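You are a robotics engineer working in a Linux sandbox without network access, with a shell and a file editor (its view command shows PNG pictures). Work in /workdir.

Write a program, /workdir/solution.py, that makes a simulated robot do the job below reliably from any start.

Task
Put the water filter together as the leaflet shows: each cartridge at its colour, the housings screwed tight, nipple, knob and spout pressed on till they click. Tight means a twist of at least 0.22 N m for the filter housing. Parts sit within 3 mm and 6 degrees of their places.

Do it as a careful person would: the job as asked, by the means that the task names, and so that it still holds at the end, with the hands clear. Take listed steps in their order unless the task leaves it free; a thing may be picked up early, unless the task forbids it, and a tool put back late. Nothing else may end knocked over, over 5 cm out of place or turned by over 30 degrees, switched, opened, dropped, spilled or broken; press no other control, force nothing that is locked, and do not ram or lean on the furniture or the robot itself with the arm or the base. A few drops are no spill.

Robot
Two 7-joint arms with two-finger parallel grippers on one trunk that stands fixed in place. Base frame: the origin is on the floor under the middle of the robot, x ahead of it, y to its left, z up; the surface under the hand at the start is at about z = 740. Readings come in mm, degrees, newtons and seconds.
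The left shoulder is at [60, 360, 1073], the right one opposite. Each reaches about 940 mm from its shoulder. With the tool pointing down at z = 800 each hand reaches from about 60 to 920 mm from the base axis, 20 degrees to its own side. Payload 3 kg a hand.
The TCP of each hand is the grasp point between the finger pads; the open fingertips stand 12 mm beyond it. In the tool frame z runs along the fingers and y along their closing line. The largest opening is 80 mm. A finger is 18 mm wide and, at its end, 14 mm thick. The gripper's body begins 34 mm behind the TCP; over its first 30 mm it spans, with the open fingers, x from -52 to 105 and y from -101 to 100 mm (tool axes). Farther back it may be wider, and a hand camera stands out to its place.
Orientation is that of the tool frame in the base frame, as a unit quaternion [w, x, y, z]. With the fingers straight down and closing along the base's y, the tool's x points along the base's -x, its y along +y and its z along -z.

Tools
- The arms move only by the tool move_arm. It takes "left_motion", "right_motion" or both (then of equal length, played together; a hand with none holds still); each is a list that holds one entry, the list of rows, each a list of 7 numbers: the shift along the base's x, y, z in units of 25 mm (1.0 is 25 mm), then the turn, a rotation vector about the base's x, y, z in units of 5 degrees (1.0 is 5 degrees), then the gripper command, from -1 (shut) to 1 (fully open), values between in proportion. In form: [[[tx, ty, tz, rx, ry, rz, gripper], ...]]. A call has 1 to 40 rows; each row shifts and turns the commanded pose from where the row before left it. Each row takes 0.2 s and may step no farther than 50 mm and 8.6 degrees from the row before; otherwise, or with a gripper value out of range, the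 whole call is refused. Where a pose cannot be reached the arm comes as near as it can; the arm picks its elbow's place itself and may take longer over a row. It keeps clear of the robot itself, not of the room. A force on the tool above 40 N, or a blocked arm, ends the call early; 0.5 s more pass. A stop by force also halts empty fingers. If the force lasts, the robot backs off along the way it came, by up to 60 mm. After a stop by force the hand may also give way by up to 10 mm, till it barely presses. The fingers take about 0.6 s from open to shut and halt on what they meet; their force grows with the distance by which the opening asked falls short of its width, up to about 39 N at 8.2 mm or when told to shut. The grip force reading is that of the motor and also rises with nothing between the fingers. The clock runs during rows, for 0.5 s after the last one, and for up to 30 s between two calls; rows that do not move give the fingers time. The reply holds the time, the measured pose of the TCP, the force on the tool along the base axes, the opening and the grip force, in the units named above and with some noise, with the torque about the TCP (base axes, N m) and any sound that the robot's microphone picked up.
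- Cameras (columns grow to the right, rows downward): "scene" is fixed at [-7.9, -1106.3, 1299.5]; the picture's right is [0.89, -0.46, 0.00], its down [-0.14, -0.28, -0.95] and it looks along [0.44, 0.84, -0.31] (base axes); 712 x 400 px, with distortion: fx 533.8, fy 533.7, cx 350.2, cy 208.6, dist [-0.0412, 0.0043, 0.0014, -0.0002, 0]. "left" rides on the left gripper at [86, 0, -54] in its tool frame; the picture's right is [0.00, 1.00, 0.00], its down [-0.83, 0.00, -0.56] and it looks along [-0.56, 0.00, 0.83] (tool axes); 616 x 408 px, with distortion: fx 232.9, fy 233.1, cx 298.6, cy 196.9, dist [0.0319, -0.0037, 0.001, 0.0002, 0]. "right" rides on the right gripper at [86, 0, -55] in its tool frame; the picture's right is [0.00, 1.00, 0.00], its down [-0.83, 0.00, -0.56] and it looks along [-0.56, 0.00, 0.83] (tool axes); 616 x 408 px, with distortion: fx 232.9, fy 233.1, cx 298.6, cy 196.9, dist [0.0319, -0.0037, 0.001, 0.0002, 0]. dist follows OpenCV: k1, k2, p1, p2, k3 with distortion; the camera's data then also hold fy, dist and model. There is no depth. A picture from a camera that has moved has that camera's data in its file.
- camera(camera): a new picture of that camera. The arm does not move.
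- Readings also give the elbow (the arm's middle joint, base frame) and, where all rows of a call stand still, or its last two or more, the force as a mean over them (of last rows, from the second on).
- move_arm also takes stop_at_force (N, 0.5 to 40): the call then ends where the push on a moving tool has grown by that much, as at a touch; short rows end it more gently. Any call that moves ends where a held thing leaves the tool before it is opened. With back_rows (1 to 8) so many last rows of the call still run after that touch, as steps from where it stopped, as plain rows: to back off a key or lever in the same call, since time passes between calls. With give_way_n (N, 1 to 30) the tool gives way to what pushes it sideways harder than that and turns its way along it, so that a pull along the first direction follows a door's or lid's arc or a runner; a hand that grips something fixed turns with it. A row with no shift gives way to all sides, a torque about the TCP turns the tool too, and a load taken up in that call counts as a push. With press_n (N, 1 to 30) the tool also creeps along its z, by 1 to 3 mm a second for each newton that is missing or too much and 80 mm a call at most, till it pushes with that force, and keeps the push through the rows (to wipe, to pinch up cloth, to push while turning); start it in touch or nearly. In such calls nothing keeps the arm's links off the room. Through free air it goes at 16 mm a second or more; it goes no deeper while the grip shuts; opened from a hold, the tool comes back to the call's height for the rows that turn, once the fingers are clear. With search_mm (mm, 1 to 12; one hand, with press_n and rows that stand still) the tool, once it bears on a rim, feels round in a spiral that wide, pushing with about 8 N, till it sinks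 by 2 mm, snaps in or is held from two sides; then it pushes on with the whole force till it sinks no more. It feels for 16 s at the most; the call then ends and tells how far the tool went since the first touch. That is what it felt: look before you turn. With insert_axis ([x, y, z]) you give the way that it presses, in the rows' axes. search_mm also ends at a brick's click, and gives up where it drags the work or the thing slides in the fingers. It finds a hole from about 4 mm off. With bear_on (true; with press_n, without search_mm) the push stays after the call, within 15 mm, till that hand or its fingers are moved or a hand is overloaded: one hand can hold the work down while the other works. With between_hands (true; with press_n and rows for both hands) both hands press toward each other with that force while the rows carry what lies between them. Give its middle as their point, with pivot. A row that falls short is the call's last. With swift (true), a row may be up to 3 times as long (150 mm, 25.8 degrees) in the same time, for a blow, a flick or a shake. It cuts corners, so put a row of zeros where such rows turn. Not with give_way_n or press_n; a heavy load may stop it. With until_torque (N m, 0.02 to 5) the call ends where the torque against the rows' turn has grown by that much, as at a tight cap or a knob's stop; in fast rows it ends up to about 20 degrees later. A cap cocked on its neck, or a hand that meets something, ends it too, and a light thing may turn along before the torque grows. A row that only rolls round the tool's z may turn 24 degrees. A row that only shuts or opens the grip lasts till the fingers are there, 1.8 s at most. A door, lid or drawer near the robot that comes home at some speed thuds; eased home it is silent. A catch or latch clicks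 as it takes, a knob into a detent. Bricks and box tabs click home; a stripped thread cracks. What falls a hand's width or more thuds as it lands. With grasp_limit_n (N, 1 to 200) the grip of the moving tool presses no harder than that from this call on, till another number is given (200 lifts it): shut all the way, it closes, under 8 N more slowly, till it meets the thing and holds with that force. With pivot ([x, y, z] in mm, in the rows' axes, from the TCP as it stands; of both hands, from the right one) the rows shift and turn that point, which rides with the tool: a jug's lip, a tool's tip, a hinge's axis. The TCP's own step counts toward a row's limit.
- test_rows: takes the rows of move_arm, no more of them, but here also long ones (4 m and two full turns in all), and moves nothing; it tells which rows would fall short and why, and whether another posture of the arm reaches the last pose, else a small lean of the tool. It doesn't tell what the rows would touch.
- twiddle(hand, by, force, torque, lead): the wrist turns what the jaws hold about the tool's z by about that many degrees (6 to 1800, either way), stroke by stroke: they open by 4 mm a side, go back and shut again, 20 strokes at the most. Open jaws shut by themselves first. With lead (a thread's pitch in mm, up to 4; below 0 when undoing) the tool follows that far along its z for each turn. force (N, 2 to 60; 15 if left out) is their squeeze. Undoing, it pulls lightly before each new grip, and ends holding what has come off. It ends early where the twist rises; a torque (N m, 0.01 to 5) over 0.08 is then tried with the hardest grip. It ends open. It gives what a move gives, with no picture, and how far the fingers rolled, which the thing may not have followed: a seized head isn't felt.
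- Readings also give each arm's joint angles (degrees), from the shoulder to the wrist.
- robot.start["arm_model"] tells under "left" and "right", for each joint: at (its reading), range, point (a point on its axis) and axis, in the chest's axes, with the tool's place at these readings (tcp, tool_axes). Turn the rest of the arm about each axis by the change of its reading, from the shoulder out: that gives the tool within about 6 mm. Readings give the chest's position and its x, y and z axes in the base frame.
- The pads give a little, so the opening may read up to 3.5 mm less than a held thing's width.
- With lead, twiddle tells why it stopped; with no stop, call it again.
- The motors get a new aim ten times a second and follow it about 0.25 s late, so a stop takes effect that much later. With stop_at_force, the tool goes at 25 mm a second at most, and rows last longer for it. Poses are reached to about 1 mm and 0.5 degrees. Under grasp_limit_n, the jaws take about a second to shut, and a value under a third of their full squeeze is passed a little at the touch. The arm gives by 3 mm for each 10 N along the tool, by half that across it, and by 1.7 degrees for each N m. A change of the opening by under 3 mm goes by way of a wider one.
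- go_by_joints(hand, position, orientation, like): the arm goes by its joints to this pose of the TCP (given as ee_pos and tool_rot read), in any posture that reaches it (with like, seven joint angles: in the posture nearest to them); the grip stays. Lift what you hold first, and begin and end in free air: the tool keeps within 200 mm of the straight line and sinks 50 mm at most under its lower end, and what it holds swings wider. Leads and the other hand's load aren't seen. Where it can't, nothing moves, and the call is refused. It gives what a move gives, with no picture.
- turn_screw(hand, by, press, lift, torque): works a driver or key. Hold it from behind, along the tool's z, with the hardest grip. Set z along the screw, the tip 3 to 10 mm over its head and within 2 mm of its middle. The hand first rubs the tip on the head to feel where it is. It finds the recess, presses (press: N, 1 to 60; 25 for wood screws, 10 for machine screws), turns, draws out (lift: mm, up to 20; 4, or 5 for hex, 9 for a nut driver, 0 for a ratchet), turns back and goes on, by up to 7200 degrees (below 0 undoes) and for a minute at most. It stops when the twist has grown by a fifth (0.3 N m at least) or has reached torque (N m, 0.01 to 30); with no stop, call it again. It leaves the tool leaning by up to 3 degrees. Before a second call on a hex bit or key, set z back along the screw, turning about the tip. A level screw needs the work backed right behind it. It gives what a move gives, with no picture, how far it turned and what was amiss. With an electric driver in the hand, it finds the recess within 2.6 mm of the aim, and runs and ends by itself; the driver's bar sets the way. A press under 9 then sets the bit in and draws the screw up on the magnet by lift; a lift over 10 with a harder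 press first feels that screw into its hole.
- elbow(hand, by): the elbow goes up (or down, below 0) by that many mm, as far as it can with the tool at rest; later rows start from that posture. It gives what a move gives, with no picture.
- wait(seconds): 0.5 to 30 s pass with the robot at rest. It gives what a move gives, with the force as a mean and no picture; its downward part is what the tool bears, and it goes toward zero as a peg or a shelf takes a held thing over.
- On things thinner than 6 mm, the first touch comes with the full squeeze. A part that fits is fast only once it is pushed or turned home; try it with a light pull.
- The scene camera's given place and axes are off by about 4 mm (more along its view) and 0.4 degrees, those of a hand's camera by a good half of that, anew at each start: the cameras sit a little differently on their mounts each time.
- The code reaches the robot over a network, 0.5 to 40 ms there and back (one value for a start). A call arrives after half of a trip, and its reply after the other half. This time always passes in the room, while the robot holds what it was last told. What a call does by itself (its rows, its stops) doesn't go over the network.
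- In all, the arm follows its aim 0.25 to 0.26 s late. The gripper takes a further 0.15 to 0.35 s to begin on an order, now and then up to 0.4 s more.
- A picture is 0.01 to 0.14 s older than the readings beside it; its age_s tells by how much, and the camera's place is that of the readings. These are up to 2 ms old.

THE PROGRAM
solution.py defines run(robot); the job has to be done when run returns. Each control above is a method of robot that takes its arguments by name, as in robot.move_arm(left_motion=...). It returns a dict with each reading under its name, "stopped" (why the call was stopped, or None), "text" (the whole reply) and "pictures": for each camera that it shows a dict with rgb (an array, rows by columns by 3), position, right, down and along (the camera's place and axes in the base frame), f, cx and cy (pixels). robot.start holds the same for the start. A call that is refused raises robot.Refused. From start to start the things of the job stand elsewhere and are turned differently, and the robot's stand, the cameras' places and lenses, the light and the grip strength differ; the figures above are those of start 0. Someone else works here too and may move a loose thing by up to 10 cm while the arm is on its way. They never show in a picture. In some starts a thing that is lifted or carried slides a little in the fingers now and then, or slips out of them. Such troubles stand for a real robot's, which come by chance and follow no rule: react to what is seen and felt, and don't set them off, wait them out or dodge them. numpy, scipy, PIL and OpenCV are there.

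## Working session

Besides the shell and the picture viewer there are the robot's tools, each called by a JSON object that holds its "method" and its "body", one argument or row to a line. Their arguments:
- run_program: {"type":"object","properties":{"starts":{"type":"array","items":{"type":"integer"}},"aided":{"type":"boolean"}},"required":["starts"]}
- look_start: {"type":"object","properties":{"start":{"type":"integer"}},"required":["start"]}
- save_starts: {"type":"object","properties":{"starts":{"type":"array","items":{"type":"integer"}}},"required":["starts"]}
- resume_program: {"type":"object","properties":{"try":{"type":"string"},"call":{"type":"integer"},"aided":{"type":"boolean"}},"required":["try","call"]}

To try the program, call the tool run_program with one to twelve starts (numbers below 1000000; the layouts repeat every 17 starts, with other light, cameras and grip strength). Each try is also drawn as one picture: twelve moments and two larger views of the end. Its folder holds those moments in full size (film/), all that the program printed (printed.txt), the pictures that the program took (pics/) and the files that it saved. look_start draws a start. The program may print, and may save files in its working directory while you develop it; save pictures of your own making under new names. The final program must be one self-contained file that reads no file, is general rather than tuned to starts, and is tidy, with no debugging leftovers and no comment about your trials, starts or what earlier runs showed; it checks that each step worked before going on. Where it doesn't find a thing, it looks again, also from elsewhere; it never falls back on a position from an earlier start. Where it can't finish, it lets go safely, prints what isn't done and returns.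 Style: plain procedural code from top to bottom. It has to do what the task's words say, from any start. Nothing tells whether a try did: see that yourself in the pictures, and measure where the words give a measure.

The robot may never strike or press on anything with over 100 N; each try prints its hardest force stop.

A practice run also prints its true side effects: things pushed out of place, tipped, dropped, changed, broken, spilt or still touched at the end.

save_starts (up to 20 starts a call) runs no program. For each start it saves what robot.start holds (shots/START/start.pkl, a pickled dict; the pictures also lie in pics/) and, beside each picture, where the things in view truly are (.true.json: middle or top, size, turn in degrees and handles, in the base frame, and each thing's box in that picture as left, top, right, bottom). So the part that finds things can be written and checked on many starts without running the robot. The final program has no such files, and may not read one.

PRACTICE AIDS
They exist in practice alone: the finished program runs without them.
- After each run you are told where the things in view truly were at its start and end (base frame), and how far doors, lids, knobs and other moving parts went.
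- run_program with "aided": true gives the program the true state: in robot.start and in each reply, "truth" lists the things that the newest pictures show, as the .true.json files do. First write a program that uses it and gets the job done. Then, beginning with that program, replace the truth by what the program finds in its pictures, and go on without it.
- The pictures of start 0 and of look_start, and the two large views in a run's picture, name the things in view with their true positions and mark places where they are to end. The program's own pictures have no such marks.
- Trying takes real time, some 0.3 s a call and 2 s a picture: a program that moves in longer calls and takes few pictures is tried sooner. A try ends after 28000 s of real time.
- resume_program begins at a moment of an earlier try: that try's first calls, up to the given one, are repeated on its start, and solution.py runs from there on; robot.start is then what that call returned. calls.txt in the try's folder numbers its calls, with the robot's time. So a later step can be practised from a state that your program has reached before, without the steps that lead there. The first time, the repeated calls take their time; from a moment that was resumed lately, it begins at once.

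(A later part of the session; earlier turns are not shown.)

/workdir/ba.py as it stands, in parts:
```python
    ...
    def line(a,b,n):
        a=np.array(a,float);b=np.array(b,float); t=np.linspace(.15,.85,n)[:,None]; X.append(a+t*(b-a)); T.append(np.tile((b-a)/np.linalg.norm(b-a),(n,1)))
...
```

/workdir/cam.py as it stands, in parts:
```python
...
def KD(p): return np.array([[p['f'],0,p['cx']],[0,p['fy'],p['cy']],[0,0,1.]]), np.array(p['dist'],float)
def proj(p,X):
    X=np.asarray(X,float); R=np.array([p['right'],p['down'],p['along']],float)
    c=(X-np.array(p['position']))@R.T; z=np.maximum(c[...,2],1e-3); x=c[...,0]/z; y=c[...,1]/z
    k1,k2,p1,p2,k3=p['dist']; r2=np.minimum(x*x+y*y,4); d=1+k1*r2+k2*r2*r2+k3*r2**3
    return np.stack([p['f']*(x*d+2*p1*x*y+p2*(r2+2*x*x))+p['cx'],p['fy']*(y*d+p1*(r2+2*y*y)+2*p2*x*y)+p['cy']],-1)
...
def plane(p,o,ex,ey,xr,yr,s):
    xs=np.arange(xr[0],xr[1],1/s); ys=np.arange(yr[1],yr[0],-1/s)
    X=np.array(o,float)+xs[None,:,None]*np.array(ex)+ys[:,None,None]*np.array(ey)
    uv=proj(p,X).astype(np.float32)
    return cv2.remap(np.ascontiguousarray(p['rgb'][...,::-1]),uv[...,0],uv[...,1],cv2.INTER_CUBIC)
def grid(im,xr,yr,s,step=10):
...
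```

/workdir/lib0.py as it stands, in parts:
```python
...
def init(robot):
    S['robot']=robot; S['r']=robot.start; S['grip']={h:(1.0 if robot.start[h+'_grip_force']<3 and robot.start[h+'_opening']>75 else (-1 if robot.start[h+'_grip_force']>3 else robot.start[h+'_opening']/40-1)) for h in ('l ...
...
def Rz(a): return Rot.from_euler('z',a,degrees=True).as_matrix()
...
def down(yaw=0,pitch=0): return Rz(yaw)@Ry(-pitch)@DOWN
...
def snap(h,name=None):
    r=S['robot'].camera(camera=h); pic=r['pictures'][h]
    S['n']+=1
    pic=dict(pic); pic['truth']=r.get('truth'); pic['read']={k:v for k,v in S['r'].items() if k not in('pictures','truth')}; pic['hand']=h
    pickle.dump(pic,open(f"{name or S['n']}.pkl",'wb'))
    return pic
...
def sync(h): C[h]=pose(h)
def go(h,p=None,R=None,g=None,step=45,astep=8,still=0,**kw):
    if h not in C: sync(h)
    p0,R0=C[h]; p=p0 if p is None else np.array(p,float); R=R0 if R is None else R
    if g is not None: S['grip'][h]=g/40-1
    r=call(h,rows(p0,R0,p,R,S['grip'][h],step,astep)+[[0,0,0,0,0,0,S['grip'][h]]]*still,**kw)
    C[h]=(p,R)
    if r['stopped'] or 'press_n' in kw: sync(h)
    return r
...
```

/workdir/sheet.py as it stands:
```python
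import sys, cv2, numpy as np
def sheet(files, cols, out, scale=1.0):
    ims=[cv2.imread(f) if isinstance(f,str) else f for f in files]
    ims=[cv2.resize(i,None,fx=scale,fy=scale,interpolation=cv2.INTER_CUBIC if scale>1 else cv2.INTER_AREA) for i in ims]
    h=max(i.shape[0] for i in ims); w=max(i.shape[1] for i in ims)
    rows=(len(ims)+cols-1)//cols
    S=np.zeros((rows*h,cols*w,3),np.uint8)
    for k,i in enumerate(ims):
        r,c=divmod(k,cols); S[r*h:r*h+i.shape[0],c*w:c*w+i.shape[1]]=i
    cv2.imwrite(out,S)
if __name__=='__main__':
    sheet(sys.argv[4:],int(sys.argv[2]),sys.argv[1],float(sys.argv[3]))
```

View /workdir/v/s1.png

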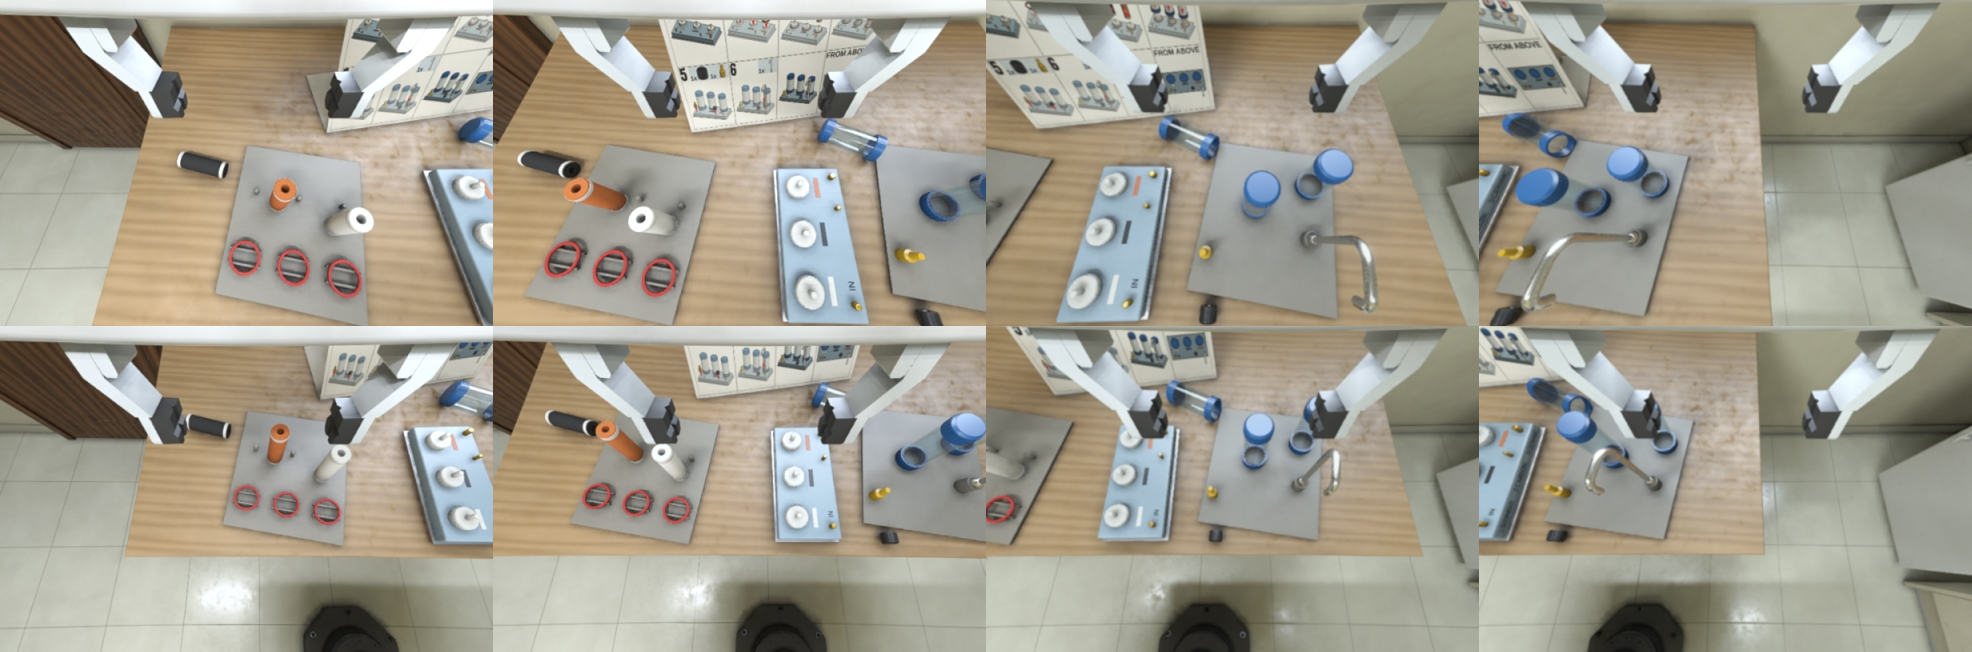

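View /workdir/v/s12.png

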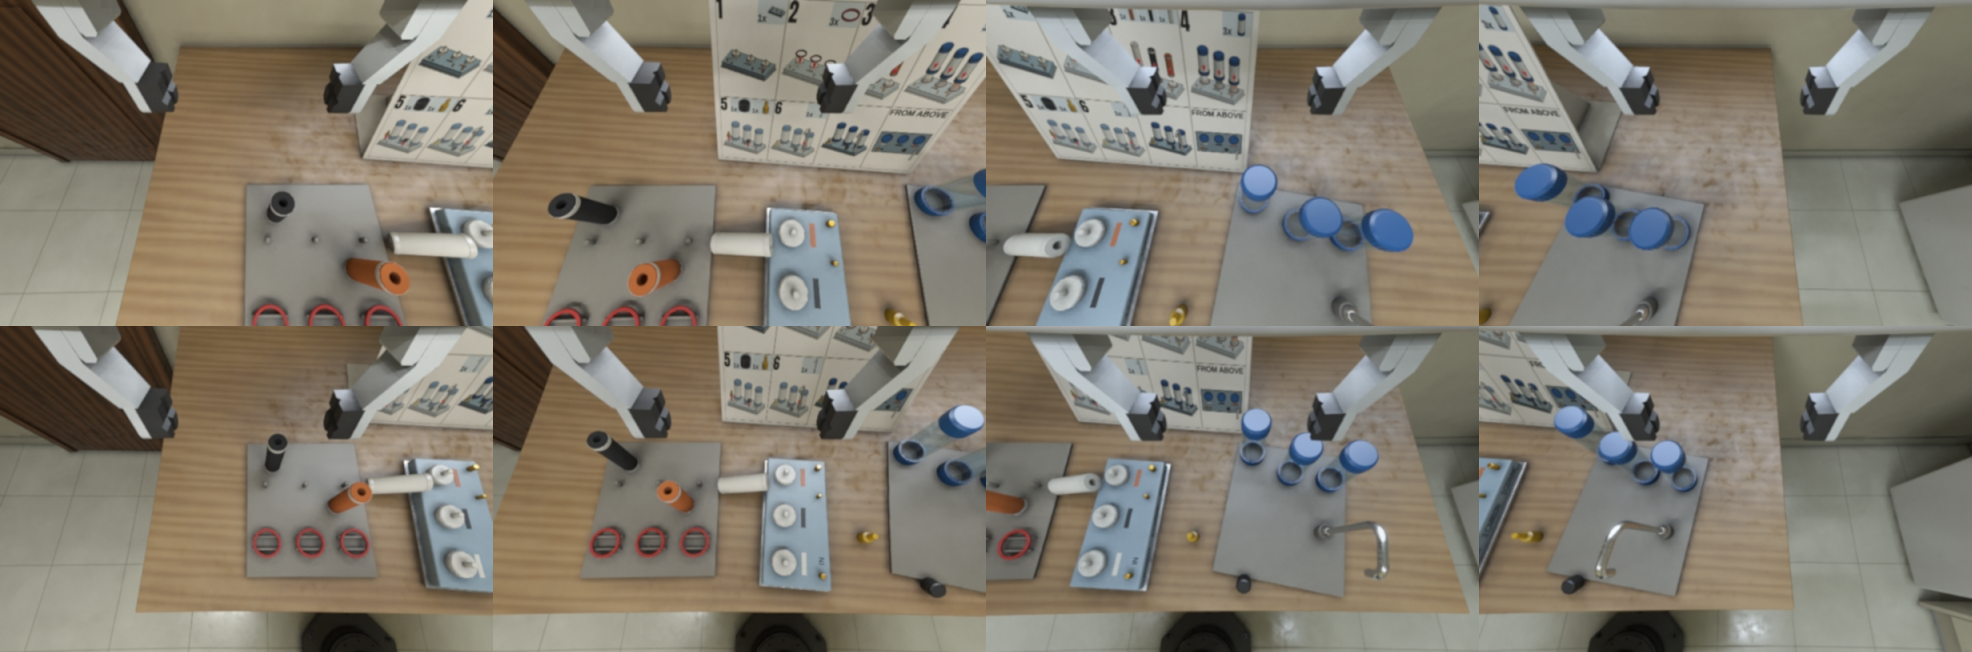

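```bash
cd /workdir && python -c "
import pickle,cv2,numpy as np
from cam import *
P=[pickle.load(open(f'runs/003_start0/{k}.pkl','rb')) for k in range(1,15)]
print([(p['hand'],p['read'][p['hand']+'_opening']) for p in P])
L=[p for p in P if p['hand']=='left']
K,D=KD(L[0])
m=np.mean([cv2.undistort(p['rgb'],K,D) for p in L],0).astype(np.uint8)[...,::-1]
c=m[250:408,60:540]; s=4
o=cv2.resize((255*(c/255.)**.7).astype(np.uint8),None,fx=s,fy=s,interpolation=cv2.INTER_CUBIC)
for x in range(60,540,20): cv2.putText(o,str(x),(int((x-60+.5)*s)-10,10),0,.35,(0,0,255)); cv2.line(o,(int((x-60+.5)*s),12),(int((x-60+.5)*s),20),(0,0,255))
for y in range(260,408,10): cv2.putText(o,str(y),(0,int((y-250+.5)*s)+4),0,.35,(0,0,255))
cv2.imwrite('v/f.png',o)
for s in range(17):
    d=pickle.load(open(f'shots/{s}/start.pkl','rb')); print(s,d['chest position'],d['chest axes'][0],d['left_ee_pos'],d['right_ee_pos'],d['left_tool_rot'])
print(d['arm_model'])
"
```

```text
[('left', 80.0), ('left', 80.0), ('left', 80.0), ('left', 80.0), ('left', 80.0), ('left', 80.0), ('left', 80.0), ('right', 80.2), ('right', 80.2), ('right', 80.2), ('right', 80.2), ('right', 80.2), ('right', 80.2), ('right', 80.2)]
0 [-0.0, 0.0, 1073.1] [1.0, 0.0004, 0.0] [593.9, 265.4, 1084.8] [646.3, -239.9, 1007.6] [0.0, 0.0, 1.0, 0.0]
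1 [0.1, -0.1, 1072.9] [1.0, 0.0004, 0.0] [537.2, 341.5, 1054.9] [647.6, -249.2, 1110.9] [0.0, 0.0, 1.0, 0.0]
2 [-0.1, 0.1, 1073.1] [1.0, 0.0004, 0.0] [557.4, 269.3, 1100.2] [507.8, -133.4, 1054.7] [0.0, 0.0, 1.0, 0.0]
3 [-0.0, -0.0, 1073.0] [1.0, 0.0004, 0.0] [606.8, 320.5, 1023.9] [602.9, -259.8, 1039.6] [0.0, 0.0, 1.0, 0.0]
4 [0.1, -0.0, 1073.0] [1.0, 0.0004, 0.0] [471.4, 254.2, 1111.8] [535.8, -133.0, 1073.7] [0.0, 0.0, 1.0, 0.0]
5 [0.1, 0.1, 1072.9] [1.0, 0.0004, 0.0] [583.4, 174.7, 1065.2] [652.2, -247.1, 1031.4] [0.0, 0.0, 1.0, 0.0]
6 [-0.1, -0.1, 1073.1] [1.0, 0.0, 0.0] [564.0, 306.8, 1067.9] [658.8, -140.1, 1061.7] [0.0, 0.0, 1.0, 0.0]
7 [0.1, -0.1, 1073.1] [1.0, 0.0, 0.0] [498.6, 203.8, 1113.0] [643.0, -266.9, 1056.1] [0.0, 0.0, 1.0, 0.0]
8 [0.1, 0.1, 1073.0] [1.0, 0.0, 0.0] [513.5, 191.5, 1016.4] [523.2, -183.7, 1026.2] [0.0, 0.001, 1.0, 0.0]
9 [-0.0, 0.1, 1072.9] [1.0, 0.0, 0.0] [478.5, 80.0, 1039.4] [550.1, -298.9, 1025.9] [0.0, 0.0, 1.0, 0.0]
10 [0.0, 0.1, 1073.0] [1.0, 0.0, 0.0] [513.3, 169.7, 1012.3] [484.6, -191.6, 1070.2] [0.0, 0.0, 1.0, 0.0]
11 [0.2, 0.0, 1073.1] [1.0, 0.0004, 0.0] [477.0, 308.7, 1033.2] [578.1, -216.2, 1085.4] [0.0, 0.0, 1.0, 0.0]
12 [-0.1, -0.1, 1073.1] [1.0, 0.0004, 0.0] [472.3, 253.3, 1094.2] [638.3, -187.7, 1068.8] [0.0, 0.0, 1.0, 0.0]
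13 [-0.1, 0.1, 1073.1] [1.0, 0.0004, 0.0] [637.6, 169.6, 1029.7] [519.3, -256.9, 1079.7] [0.0, 0.0, 1.0, 0.0]
14 [0.1, -0.1, 1072.9] [1.0, 0.0, 0.0] [558.7, 291.1, 1106.1] [593.0, -107.0, 1007.3] [0.0, 0.0, 1.0, 0.0]
15 [-0.1, -0.1, 1073.1] [1.0, 0.0004, 0.0] [540.2, 208.7, 1075.3] [536.9, -220.4, 1034.5] [0.0, 0.0, 1.0, 0.0]
16 [0.0, -0.1, 1073.2] [1.0, 0.0, 0.0] [553.4, 350.2, 1081.5] [516.1, -155.6, 1020.9] [0.0, 0.0, 1.0, 0.0]
{'left': {'at': [3.38, -9.62, -2.16, 127.98, -0.41, 61.63, 1.45], 'range': [[-164.0, 164.0], [-99.0, 99.0], [-164.0, 164.0], [6.0, 174.0], [-164.0, 164.0], [-33.0, 179.0], [-209.0, 119.0]], 'point': [[60.0, 360.0, 0.0], [60.0, 360.0, 0.0], [7.3, 363.1, 311.6], [88.6, 361.4, 325.3], [465.6, 352.5, 215.5], [465.6, 352.5, 215.5], [553.6, 350.2, 108.5]], 'axis': [[0.0, 0.0, -1.0], [0.059, 0.9983, 0.0], [0.1668, -0.0099, -0.9859], [0.0219, 0.9997, -0.0063], [-0.8796, 0.0223, 0.4751], [0.0253, 0.9997, 0.0], [-0.0001, 0.0, 1.0]], 'slides': [False, False, False, False, False, False, False], 'tcp': [553.6, 350.2, 8.5], 'tool_axes': [[-1.0, 0.0, -0.0001], [0.0, 1.0, 0.0], [0.0001, 0.0, -1.0]]}, 'right': {'at': [19.22, -4.72, 4.88, 131.97, 0.51, 52.73, 23.77], 'range': [[-164.0, 164.0], [-99.0, 99.0], [-164.0, 164.0], [6.0, 174.0], [-164.0, 164.0], [-33.0, 179.0], [-209.0, 119.0]], 'point': [[60.0, -360.0, 0.0], [60.0, -360.0, 0.0], [35.4, -368.6, 314.9], [110.5, -335.0, 321.7], [435.6, -191.0, 154.8], [435.6, -191.0, 154.8], [516.1, -155.5, 47.8]], 'axis': [[0.0, 0.0, 1.0], [-0.3291, 0.9443, 0.0], [-0.0777, -0.0271, 0.9966], [-0.408, 0.913, -0.007], [0.7283, 0.3208, -0.6055], [-0.4031, 0.9152, 0.0], [0.0, 0.0001, -1.0]], 'slides': [False, False, False, False, False, False, False], 'tcp': [516.1, -155.5, -52.2], 'tool_axes': [[-1.0, 0.0001, 0.0], [0.0001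, 1.0, 0.0001], [0.0, 0.0001, -1.0]]}}
```

View /workdir/v/f.png

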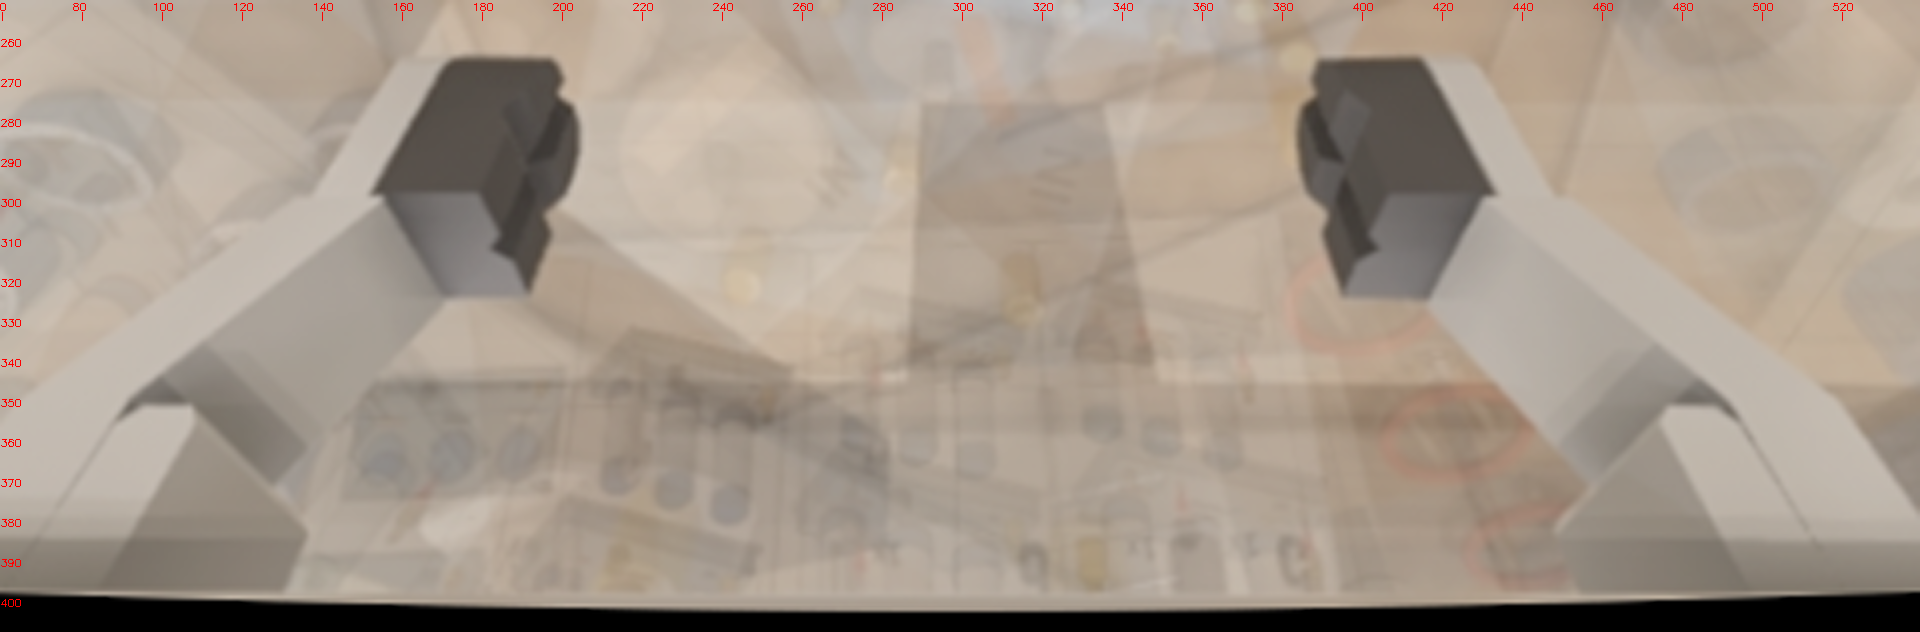

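{"method": "save_starts", "body": {
  "starts": [18,21,29]
}}

```text
shots/18: start.pkl, pics/000_scene.true.json, pics/000_right.true.json, pics/000_left.true.json
shots/21: start.pkl, pics/000_scene.true.json, pics/000_right.true.json, pics/000_left.true.json
shots/29: start.pkl, pics/000_scene.true.json, pics/000_right.true.json, pics/000_left.true.json
```

```bash
cd /workdir && python -c "
import pickle,cv2,numpy as np,json
from scipy.spatial.transform import Rotation as Rot
RC=Rot.from_euler('ZXY',[90,-34.23,0],degrees=True).as_matrix(); print(RC.round(3))
o=np.array([84,3.1,-53.8])
def bp(u,v,x):
    d=RC@[(u-298.6)/232.9,(v-196.9)/233.1,1]; return (o+d*(x-o[0])/d[0]).round(1)
f=lambda X,Y:(X/4-.5+60,Y/4-.5+250)
for n,X,Y,x in [('tipL',455,58,9),('tipL',550,58,9),('backL',370,193,9),('backL',480,192,9),('farL',448,296,-9),('farL',530,295,-9),('tipR',1318,58,9),('tipR',1423,57,9),('backR',1496,194,9),('backR',1387,194,9),('farR',1342,297,-9),('farR',1428,298,-9),('wL',395,60,9),('wL',312,196,9),('wR',1470,60,9),('wR',1562,196,9),('kneeR',1838,400,9),('inR',1590,480,-9),('inL',300,470,-9),('noseL',580,140,-9),('noseR',1297,140,-9),('lowL',308,535,-9),('lowR',1557,528,-9),('lowR',1660,410,9)]:
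    print(n,np.round(f(X,Y),1),bp(*f(X,Y),x))
def tr(s):
    T={}
    for c in ['scene','left','right']:
        for t in json.load(open(f'shots/{s}/pics/000_{c}.true.json'))['things']: T[(t['name'],tuple(t['centre']),t['tilt'])]=1
    return set(T)
for a,b in ((1,18),(4,21),(12,29)): print(a,tr(a)^tr(b))
"
python -c "
import pickle,cv2,numpy as np,sys
sys.path.insert(0,'/workdir')
from cam import *
from sheet import sheet
import glob
ims=[]
def crops(files,name,n,half):
    c=[]
    for f in files:
        p=pickle.load(open(f,'rb'))
        for t in p.get('truth') or []:
            if name in t['name']:
                X=np.array(t['centre']); d=(X-p['position'])@p['along']; u=proj(p,X)
                if d>40 and 30<u[0]<590 and 20<u[1]<380: c.append((np.linalg.norm(X-p['position']),f,u,d,p))
    c.sort(key=lambda a:a[0])
    for r,f,u,d,p in c[:n]:
        h=half*233/d; s=120/h
        M=np.array([[-s,0,120+s*u[0]],[0,-s,120+s*u[1]]]); im=cv2.warpAffine(p['rgb'][...,::-1],M,(240,240),flags=cv2.INTER_CUBIC)
        im=(255*(im/255.)**.7).astype(np.uint8); cv2.putText(im,f[14:]+' %d'%r,(0,10),0,.35,(0,0,255)); ims.append(im)
A=glob.glob('/workdir/runs/00[2-7]_start0/*.pkl')
crops(A,'knob',5,30); crops(glob.glob('/workdir/runs/008_start1/*.pkl'),'knob',3,30)
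crops(A,'nipple',4,36); crops(A,'ring',4,45)
crops(A,'ceramic',2,70); crops(A,'sediment',2,70);crops(glob.glob('/workdir/runs/008_start2/*.pkl'),'cartridge',4,70)
crops(A,'housing',2,80); crops(glob.glob('/workdir/runs/008_start4/*.pkl'),'housing',6,80)
sheet(ims,8,'/workdir/v/c.png')
"
```

```text
[[ 0.    -0.827 -0.563]
 [ 1.     0.     0.   ]
 [-0.    -0.563  0.827]]
tipL [173.2 264. ] [  9.  -47.3   8.5]
tipL [197. 264.] [  9.  -37.8   8.5]
backL [152.  297.8] [  9.  -48.2  -6.3]
backL [179.5 297.5] [  9.  -38.6  -6.2]
farL [171.5 323.5] [ -9.  -47.1  -5.9]
farL [192.  323.2] [ -9.  -39.   -5.8]
tipR [389. 264.] [ 9.  39.5  8.5]
tipR [415.2 263.8] [ 9.  50.1  8.6]
backR [433.5 298. ] [ 9.  50.3 -6.3]
backR [406.2 298. ] [ 9.  40.7 -6.3]
farR [395.  323.8] [-9.  41.1 -6. ]
farR [416.5 324. ] [-9.  49.6 -6.1]
wL [158.2 264.5] [  9.  -53.2   8.2]
wL [137.5 298.5] [  9.  -53.1  -6.5]
wR [427.  264.5] [ 9.  54.6  8.2]
wR [450.  298.5] [ 9.  55.9 -6.5]
kneeR [519.  349.5] [  9.   67.4 -22.6]
inR [457.  369.5] [ -9.   56.9 -21.3]
inL [134.5 367. ] [ -9.  -53.1 -20.6]
noseL [204.5 284.5] [ -9.  -39.9  11.7]
noseR [383.8 284.5] [-9.  42.  11.7]
lowL [136.5 383.2] [ -9.  -49.8 -25.1]
lowR [448.8 381.5] [ -9.   52.4 -24.7]
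lowR [474.5 352. ] [  9.   54.  -23.3]
1 {('filter housing', (754.0, -318.0, 811.0), 0), ('filter housing', (863.0, -57.0, 767.0), 90), ('filter housing', (717.0, -205.0, 811.0), 0), ('flow knob', (535.0, -123.0, 754.0), 86), ('parts board', (689.0, 396.0, 753.0), 0), ('parts board', (690.0, 396.0, 753.0), 0), ('sealing ring', (606.0, 410.0, 758.0), 0), ('sealing ring', (606.0, 411.0, 758.0), 0), ('filter housing', (863.0, -58.0, 767.0), 90), ('flow knob', (535.0, -122.0, 754.0), 86), ('filter housing', (716.0, -206.0, 811.0), 0), ('filter housing', (754.0, -319.0, 811.0), 0)}
4 {('leaflet', (917.0, 139.0, 873.0), 0)}
12 {('leaflet', (902.0, 15.0, 873.0), 0)}
```

View /workdir/v/c.png

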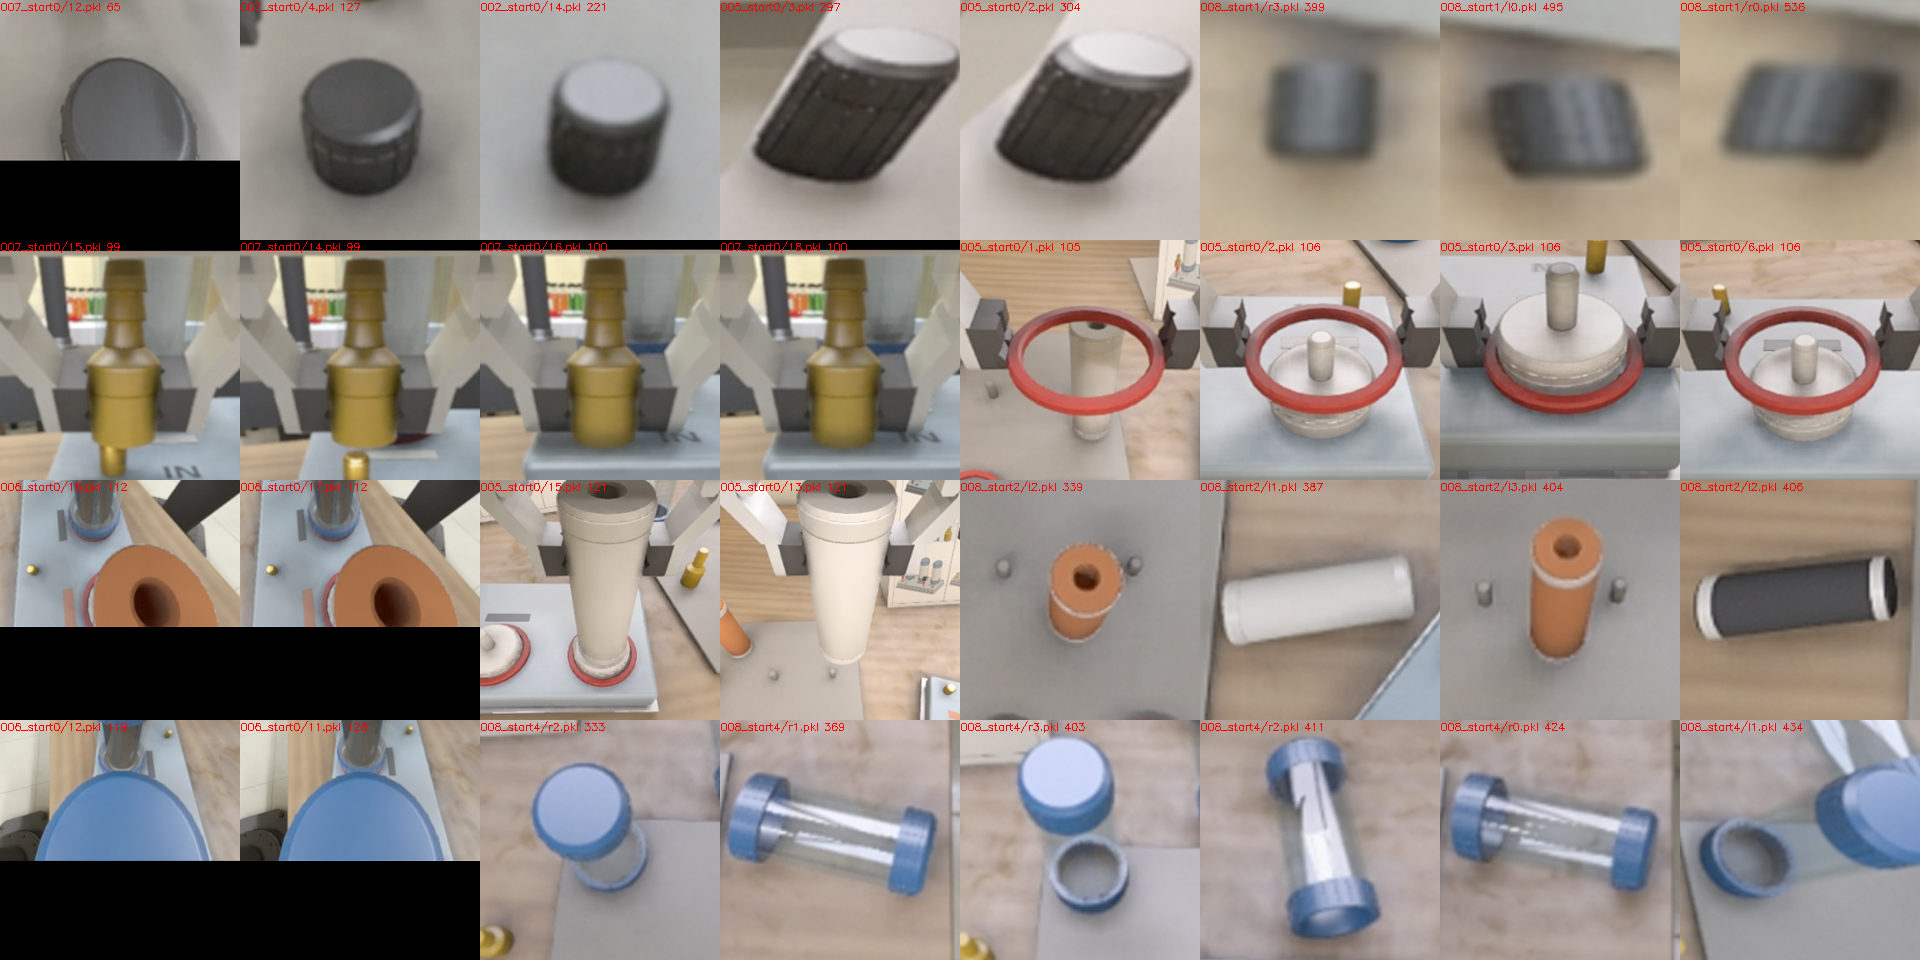

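```bash
cd /workdir && cat > data.py <<'E'
import pickle,glob,numpy as np
def survey_dirs(): return sorted(glob.glob('/workdir/runs/00[89]_start*'),key=lambda d:int(d.split('start')[1]))
def load(d):
    P=[pickle.load(open(f'{d}/{h}{k}.pkl','rb')) for h in 'lr' for k in range(4)]
    T={}
    for p in P:
        for t in p['truth']:
            if not any(n==t['name'] and np.linalg.norm(np.subtract(c,t['centre']))<8 for n,c in T): T[(t['name'],tuple(t['centre']))]=t
    return P,list(T.values())
E
python -c "
from data import *
from cam import *
import collections
S=collections.defaultdict(list)
for d in survey_dirs():
    P,T=load(d)
    for p in P:
        im=cv2.GaussianBlur(p['rgb'],(0,0),.7).astype(float)+8; med=np.median(im[:260].mean(2))
        def add(n,X=None,u=None):
            if u is None:
                u=proj(p,X)
                if not(5<u[0]<610 and 5<u[1]<250 and (np.array(X)-p['position'])@p['along']>100): return
            c=im[int(round(u[1])),int(round(u[0]))]; S[n].append([np.log(c[0]/c[1]),np.log(c[2]/c[1]),np.log(c[0]/c[2]),np.log(c.mean()/med),med])
        add('finger',u=(120,320))
        for t in T:
            c=np.array(t['centre']); a=np.radians(t['yaw']); R=np.array([[np.cos(a),-np.sin(a),0],[np.sin(a),np.cos(a),0],[0,0,1]]); n=t['name']
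            if 'ring' in n:
                for k in range(4): add(n,c+[25*np.cos(k*1.57),25*np.sin(k*1.57),.5])
            elif 'housing' in n:
                if t['tilt']<5: add(n,c+[0,0,52])
            elif 'base' in n:
                for x in(-44,0,80): add('basetop',c+R@[x,-40,1])
                for x in(-87,0,87): add('boss',c+R@[x+12,25,15])
                add('lab_o',c+R@[87,-14.6,1]);add('lab_k',c+R@[0,-14.6,1]);add('lab_w',c+R@[-87,-14.6,1])
            elif 'board' in n:
                for x in(-110,110):
                    for y in(-130,130): add(n,c+R@[x,y,748-c[2]]); add('wood',c+R@[x*1.4,y*1.3,740-c[2]])
            elif 'spout' in n: add(n,c+R@[0,28,762-c[2]])
            elif 'leaf' in n:
                for x in (-200,-100,0,100,200): add(n,c+R@[x,-80,760-c[2]])
            else: add(n,c-[0,0,8*('nipple' in n)])
for n,v in S.items():
    q=np.percentile(v,[4,20,50,80,96],axis=0); print(f'{n[:12]:12s}',len(v),*[' '.join('%.2f'%x for x in q[:,k])+' |' for k in range(4)])
print(q[:,4])
"
python -c "
import sys; sys.path.insert(0,'/workdir')
from cam import *
from sheet import sheet
import glob
ims=[]
fs=sorted(glob.glob('/workdir/runs/007_start0/*.pkl'),key=lambda f:int(f.split('/')[-1][:-4]))[-5:]
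for f in fs:
    p=pickle.load(open(f,'rb')); t=[t for t in p['truth'] if 'spout' in t['name']][0]; print(t,np.round(p['position']))
    a=np.radians(t['yaw']); ey=np.array([-np.sin(a),np.cos(a),0]); o=np.array(t['centre'])+28*ey; o[2]=748
    ims.append(grid(plane(p,o,-ey,[0,0,1],(-25,85),(-10,195),3.4),(-25,85),(-10,195),3.4))
sheet(ims,5,'/workdir/v/c.png')
"
```

```text
finger       128 -0.06 -0.03 -0.01 0.04 0.08 | -0.15 -0.08 -0.04 0.00 0.02 | -0.07 -0.03 0.03 0.10 0.26 | -0.11 0.16 0.27 0.37 0.42 |
basetop      223 -0.15 -0.14 -0.12 -0.09 -0.06 | 0.02 0.06 0.08 0.10 0.12 | -0.26 -0.23 -0.19 -0.16 -0.11 | 0.11 0.19 0.23 0.30 0.38 |
boss         208 -0.05 -0.02 -0.01 0.02 0.06 | -0.07 -0.04 -0.02 0.01 0.04 | -0.07 -0.04 0.01 0.05 0.12 | 0.19 0.30 0.37 0.42 0.49 |
lab_k        79 -0.12 -0.09 -0.06 -0.03 0.02 | 0.00 0.03 0.06 0.08 0.12 | -0.20 -0.17 -0.13 -0.05 0.01 | -0.71 -0.54 -0.34 -0.10 0.22 |
lab_w        69 -0.12 -0.05 -0.02 0.00 0.04 | -0.05 -0.03 0.01 0.03 0.06 | -0.17 -0.08 -0.03 0.03 0.09 | 0.16 0.34 0.41 0.46 0.51 |
sealing ring 623 0.16 0.49 0.67 0.77 0.83 | -0.12 -0.08 -0.04 -0.01 0.01 | 0.21 0.52 0.70 0.82 0.91 | -0.75 -0.49 -0.33 -0.26 -0.21 |
sediment car 74 -0.03 -0.00 0.01 0.04 0.10 | -0.16 -0.09 -0.05 -0.01 -0.00 | -0.02 0.02 0.07 0.12 0.24 | -0.29 0.02 0.20 0.42 0.48 |
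hose nipple  74 0.10 0.15 0.17 0.22 0.27 | -1.27 -1.01 -0.73 -0.57 -0.27 | 0.37 0.73 0.91 1.21 1.52 | -0.53 -0.33 -0.10 0.04 0.15 |
flow knob    65 -0.06 -0.04 -0.02 0.00 0.04 | -0.06 -0.01 0.03 0.06 0.10 | -0.13 -0.10 -0.05 0.01 0.10 | -0.97 -0.71 -0.57 -0.43 -0.20 |
swivel spout 66 -0.01 0.00 0.03 0.07 0.11 | -0.17 -0.12 -0.08 -0.04 -0.02 | 0.01 0.06 0.10 0.19 0.26 | -0.53 -0.43 -0.31 -0.06 0.05 |
parts board  436 -0.19 -0.02 0.01 0.03 0.09 | -0.12 -0.08 -0.04 0.01 0.22 | -0.40 -0.03 0.05 0.11 0.21 | -0.38 -0.06 0.01 0.09 0.20 |
wood         387 0.00 0.09 0.13 0.16 0.21 | -0.30 -0.25 -0.20 -0.12 -0.03 | 0.07 0.22 0.33 0.41 0.50 | -0.21 -0.08 0.00 0.07 0.16 |
lab_o        68 -0.04 0.14 0.30 0.38 0.44 | -0.36 -0.26 -0.15 -0.05 0.05 | -0.12 0.20 0.45 0.64 0.79 | -0.12 -0.04 0.05 0.15 0.26 |
carbon cartr 51 -0.05 -0.03 0.02 0.05 0.09 | -0.09 -0.05 0.00 0.03 0.05 | -0.08 -0.04 0.03 0.09 0.15 | -1.32 -1.22 -1.02 -0.80 -0.45 |
ceramic cart 54 0.21 0.45 0.53 0.56 0.60 | -0.69 -0.57 -0.52 -0.46 -0.16 | 0.37 0.92 1.04 1.13 1.28 | -0.83 -0.51 -0.41 -0.11 -0.01 |
filter housi 95 -0.48 -0.39 -0.23 -0.13 -0.09 | 0.15 0.20 0.26 0.36 0.41 | -0.88 -0.75 -0.50 -0.34 -0.25 | -0.19 -0.10 0.11 0.27 0.43 |
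leaflet      166 -0.02 0.00 0.02 0.06 0.10 | -0.14 -0.10 -0.06 -0.04 -0.02 | 0.01 0.04 0.08 0.16 0.24 | 0.18 0.25 0.30 0.35 0.38 |
[111.         120.66666667 132.66666667 146.         155.        ]
{'name': 'swivel spout', 'centre': [527.0, -337.0, 838.0], 'size': [22.0, 78.0, 182.0], 'yaw': -91.0, 'tilt': 4, 'foot_top_z': [744.0, 931.0]} [ 539. -513. 1027.]
{'name': 'swivel spout', 'centre': [527.0, -337.0, 838.0], 'size': [22.0, 78.0, 182.0], 'yaw': -91.0, 'tilt': 4, 'foot_top_z': [744.0, 931.0]} [ 541. -512.  928.]
{'name': 'swivel spout', 'centre': [527.0, -337.0, 838.0], 'size': [22.0, 78.0, 182.0], 'yaw': -91.0, 'tilt': 4, 'foot_top_z': [744.0, 931.0]} [ 540. -480.  986.]
{'name': 'swivel spout', 'centre': [527.0, -337.0, 838.0], 'size': [22.0, 78.0, 182.0], 'yaw': -91.0, 'tilt': 4, 'foot_top_z': [744.0, 931.0]} [ 461. -414. 1025.]
{'name': 'swivel spout', 'centre': [527.0, -337.0, 838.0], 'size': [22.0, 78.0, 182.0], 'yaw': -91.0, 'tilt': 4, 'foot_top_z': [744.0, 931.0]} [ 450. -335. 1061.]
```

View /workdir/v/c.png

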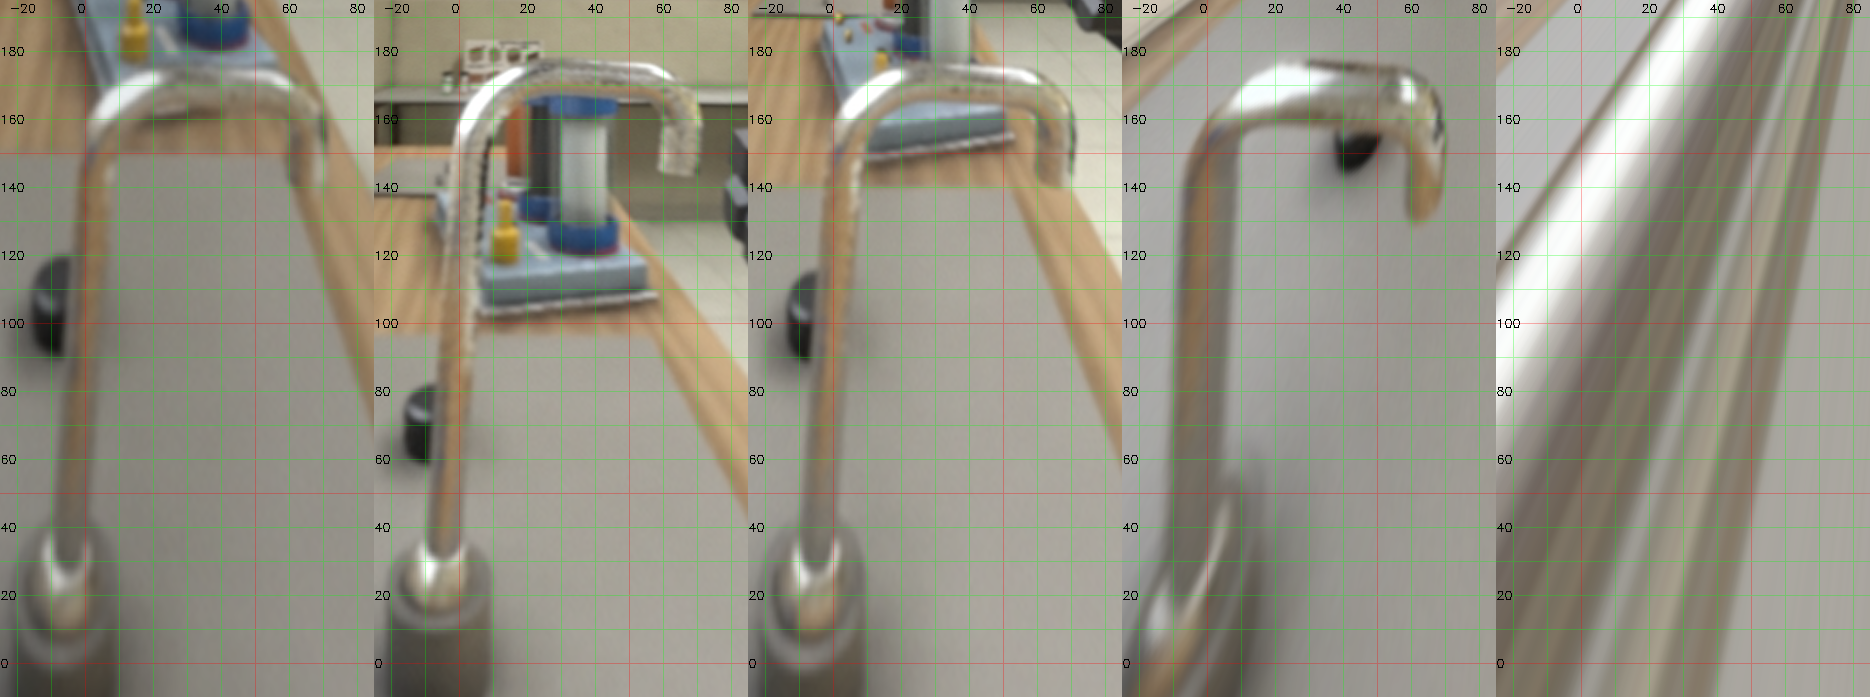

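```bash
cd /workdir && python -c "
from data import *
from cam import *
from sheet import sheet
ims=[]
for d in survey_dirs():
    P,T=load(d); s=int(d.split('start')[1])
    for t in T:
        if t['tilt']>10: print(s,t['name'],t['centre'],t['yaw'],t['tilt'])
    if s in(2,8,9,14):
        ims.append(grid(plane(P[2],[0,0,757],[1,0,0],[0,1,0],(400,900),(150,750),.9),(400,900),(150,750),.9,50))
sheet(ims,4,'v/c.png')
"
```

```text
1 carbon cartridge [804.0, 593.0, 757.0] -15.0 90
1 filter housing [863.0, -57.0, 767.0] 154.0 90
1 flow knob [535.0, -122.0, 754.0] 85.0 86
2 sediment cartridge [726.0, 225.0, 757.0] 150.0 90
2 carbon cartridge [726.0, 611.0, 757.0] -173.0 90
3 filter housing [759.0, -475.0, 767.0] -135.0 90
4 filter housing [834.0, -216.0, 768.0] 98.0 91
4 filter housing [688.0, -422.0, 767.0] 169.0 90
5 filter housing [671.0, -522.0, 767.0] -88.0 90
7 filter housing [691.0, -120.0, 767.0] -3.0 90
7 filter housing [712.0, -551.0, 767.0] -2.0 91
8 sediment cartridge [529.0, 181.0, 757.0] 47.0 90
8 filter housing [801.0, -235.0, 767.0] 0.0 90
9 carbon cartridge [648.0, 467.0, 757.0] 2.0 90
12 sediment cartridge [645.0, 176.0, 773.0] 22.0 71
12 flow knob [448.0, -178.0, 755.0] 134.0 23
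13 filter housing [673.0, -542.0, 767.0] -167.0 90
13 flow knob [452.0, -380.0, 755.0] -92.0 24
14 sediment cartridge [730.0, 253.0, 757.0] -168.0 90
15 flow knob [553.0, -220.0, 756.0] -152.0 23
```

View /workdir/v/c.png

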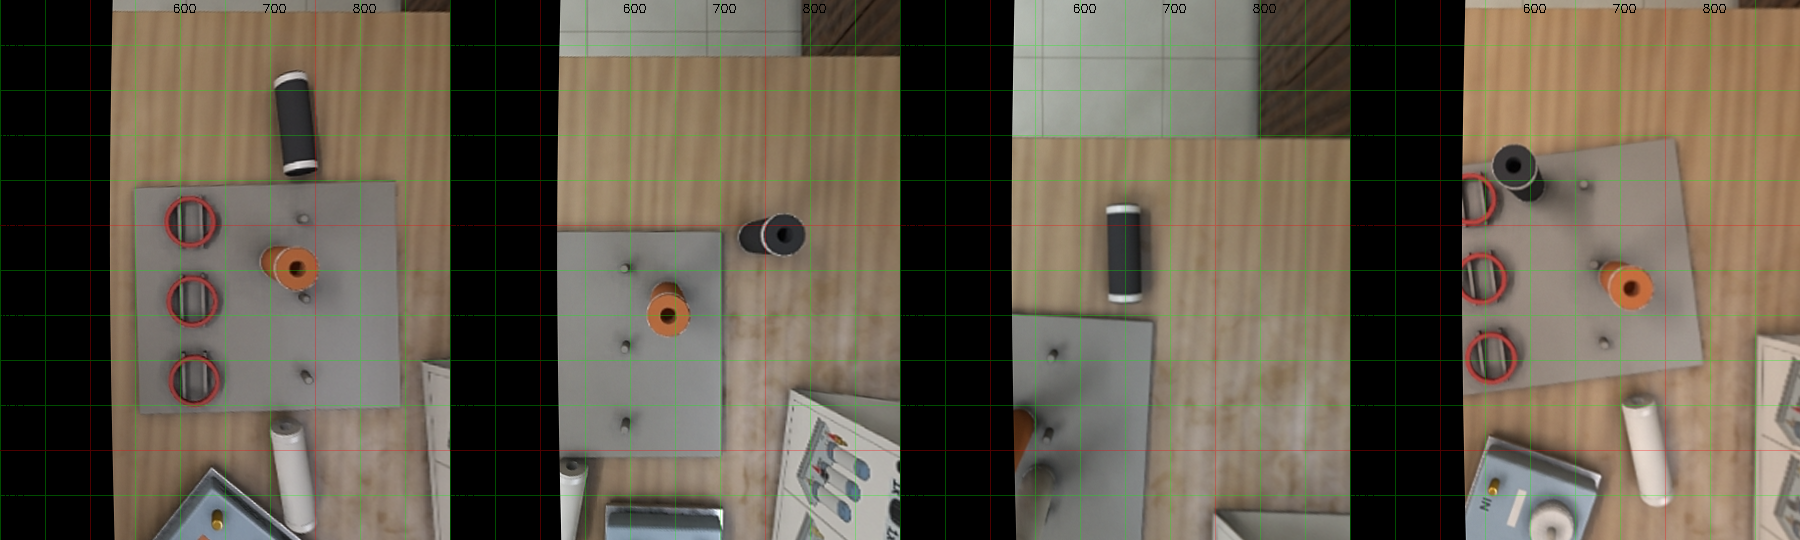

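```bash
cd /workdir && cat lib0.py > solution.py && cat >> solution.py <<'E'
def brief(h): return ''
def run(robot):
    init(robot); sync('left'); sync('right')
    T=robot.start['truth']
    for t in T:
        if t['tilt']>60 and ('cartridge' in t['name'] or 'knob' in t['name']):
            h='left' if 'cartridge' in t['name'] else 'right'; c=np.array(t['centre'])
            o='right' if h=='left' else 'left'
            go(o,[420,-480 if o=='right' else 480,1100])
            y0=(t['yaw']+90+45)%180-45
            for yaw in ((y0,y0-180) if h=='left' else (y0,y0+180)):
                go(h,c+[0,0,270],down(y0+(-90 if h=='left' else 90)))
                go(h,None,down(yaw))
                d=Rz(yaw)@[1,0,0]
                if h=='left':
                    go(h,c-d*70+[0,0,95],still=2); snap(h)
                    go(h,c+d*60+[0,0,85],still=2); snap(h)
                else:
                    go(h,c-d*20+[0,0,45],still=2); snap(h)
                    go(h,c+d*0+[0,0,70],still=2); snap(h)
                go(h,c+[0,0,270])
            break
E
```

```text
(no output)
```

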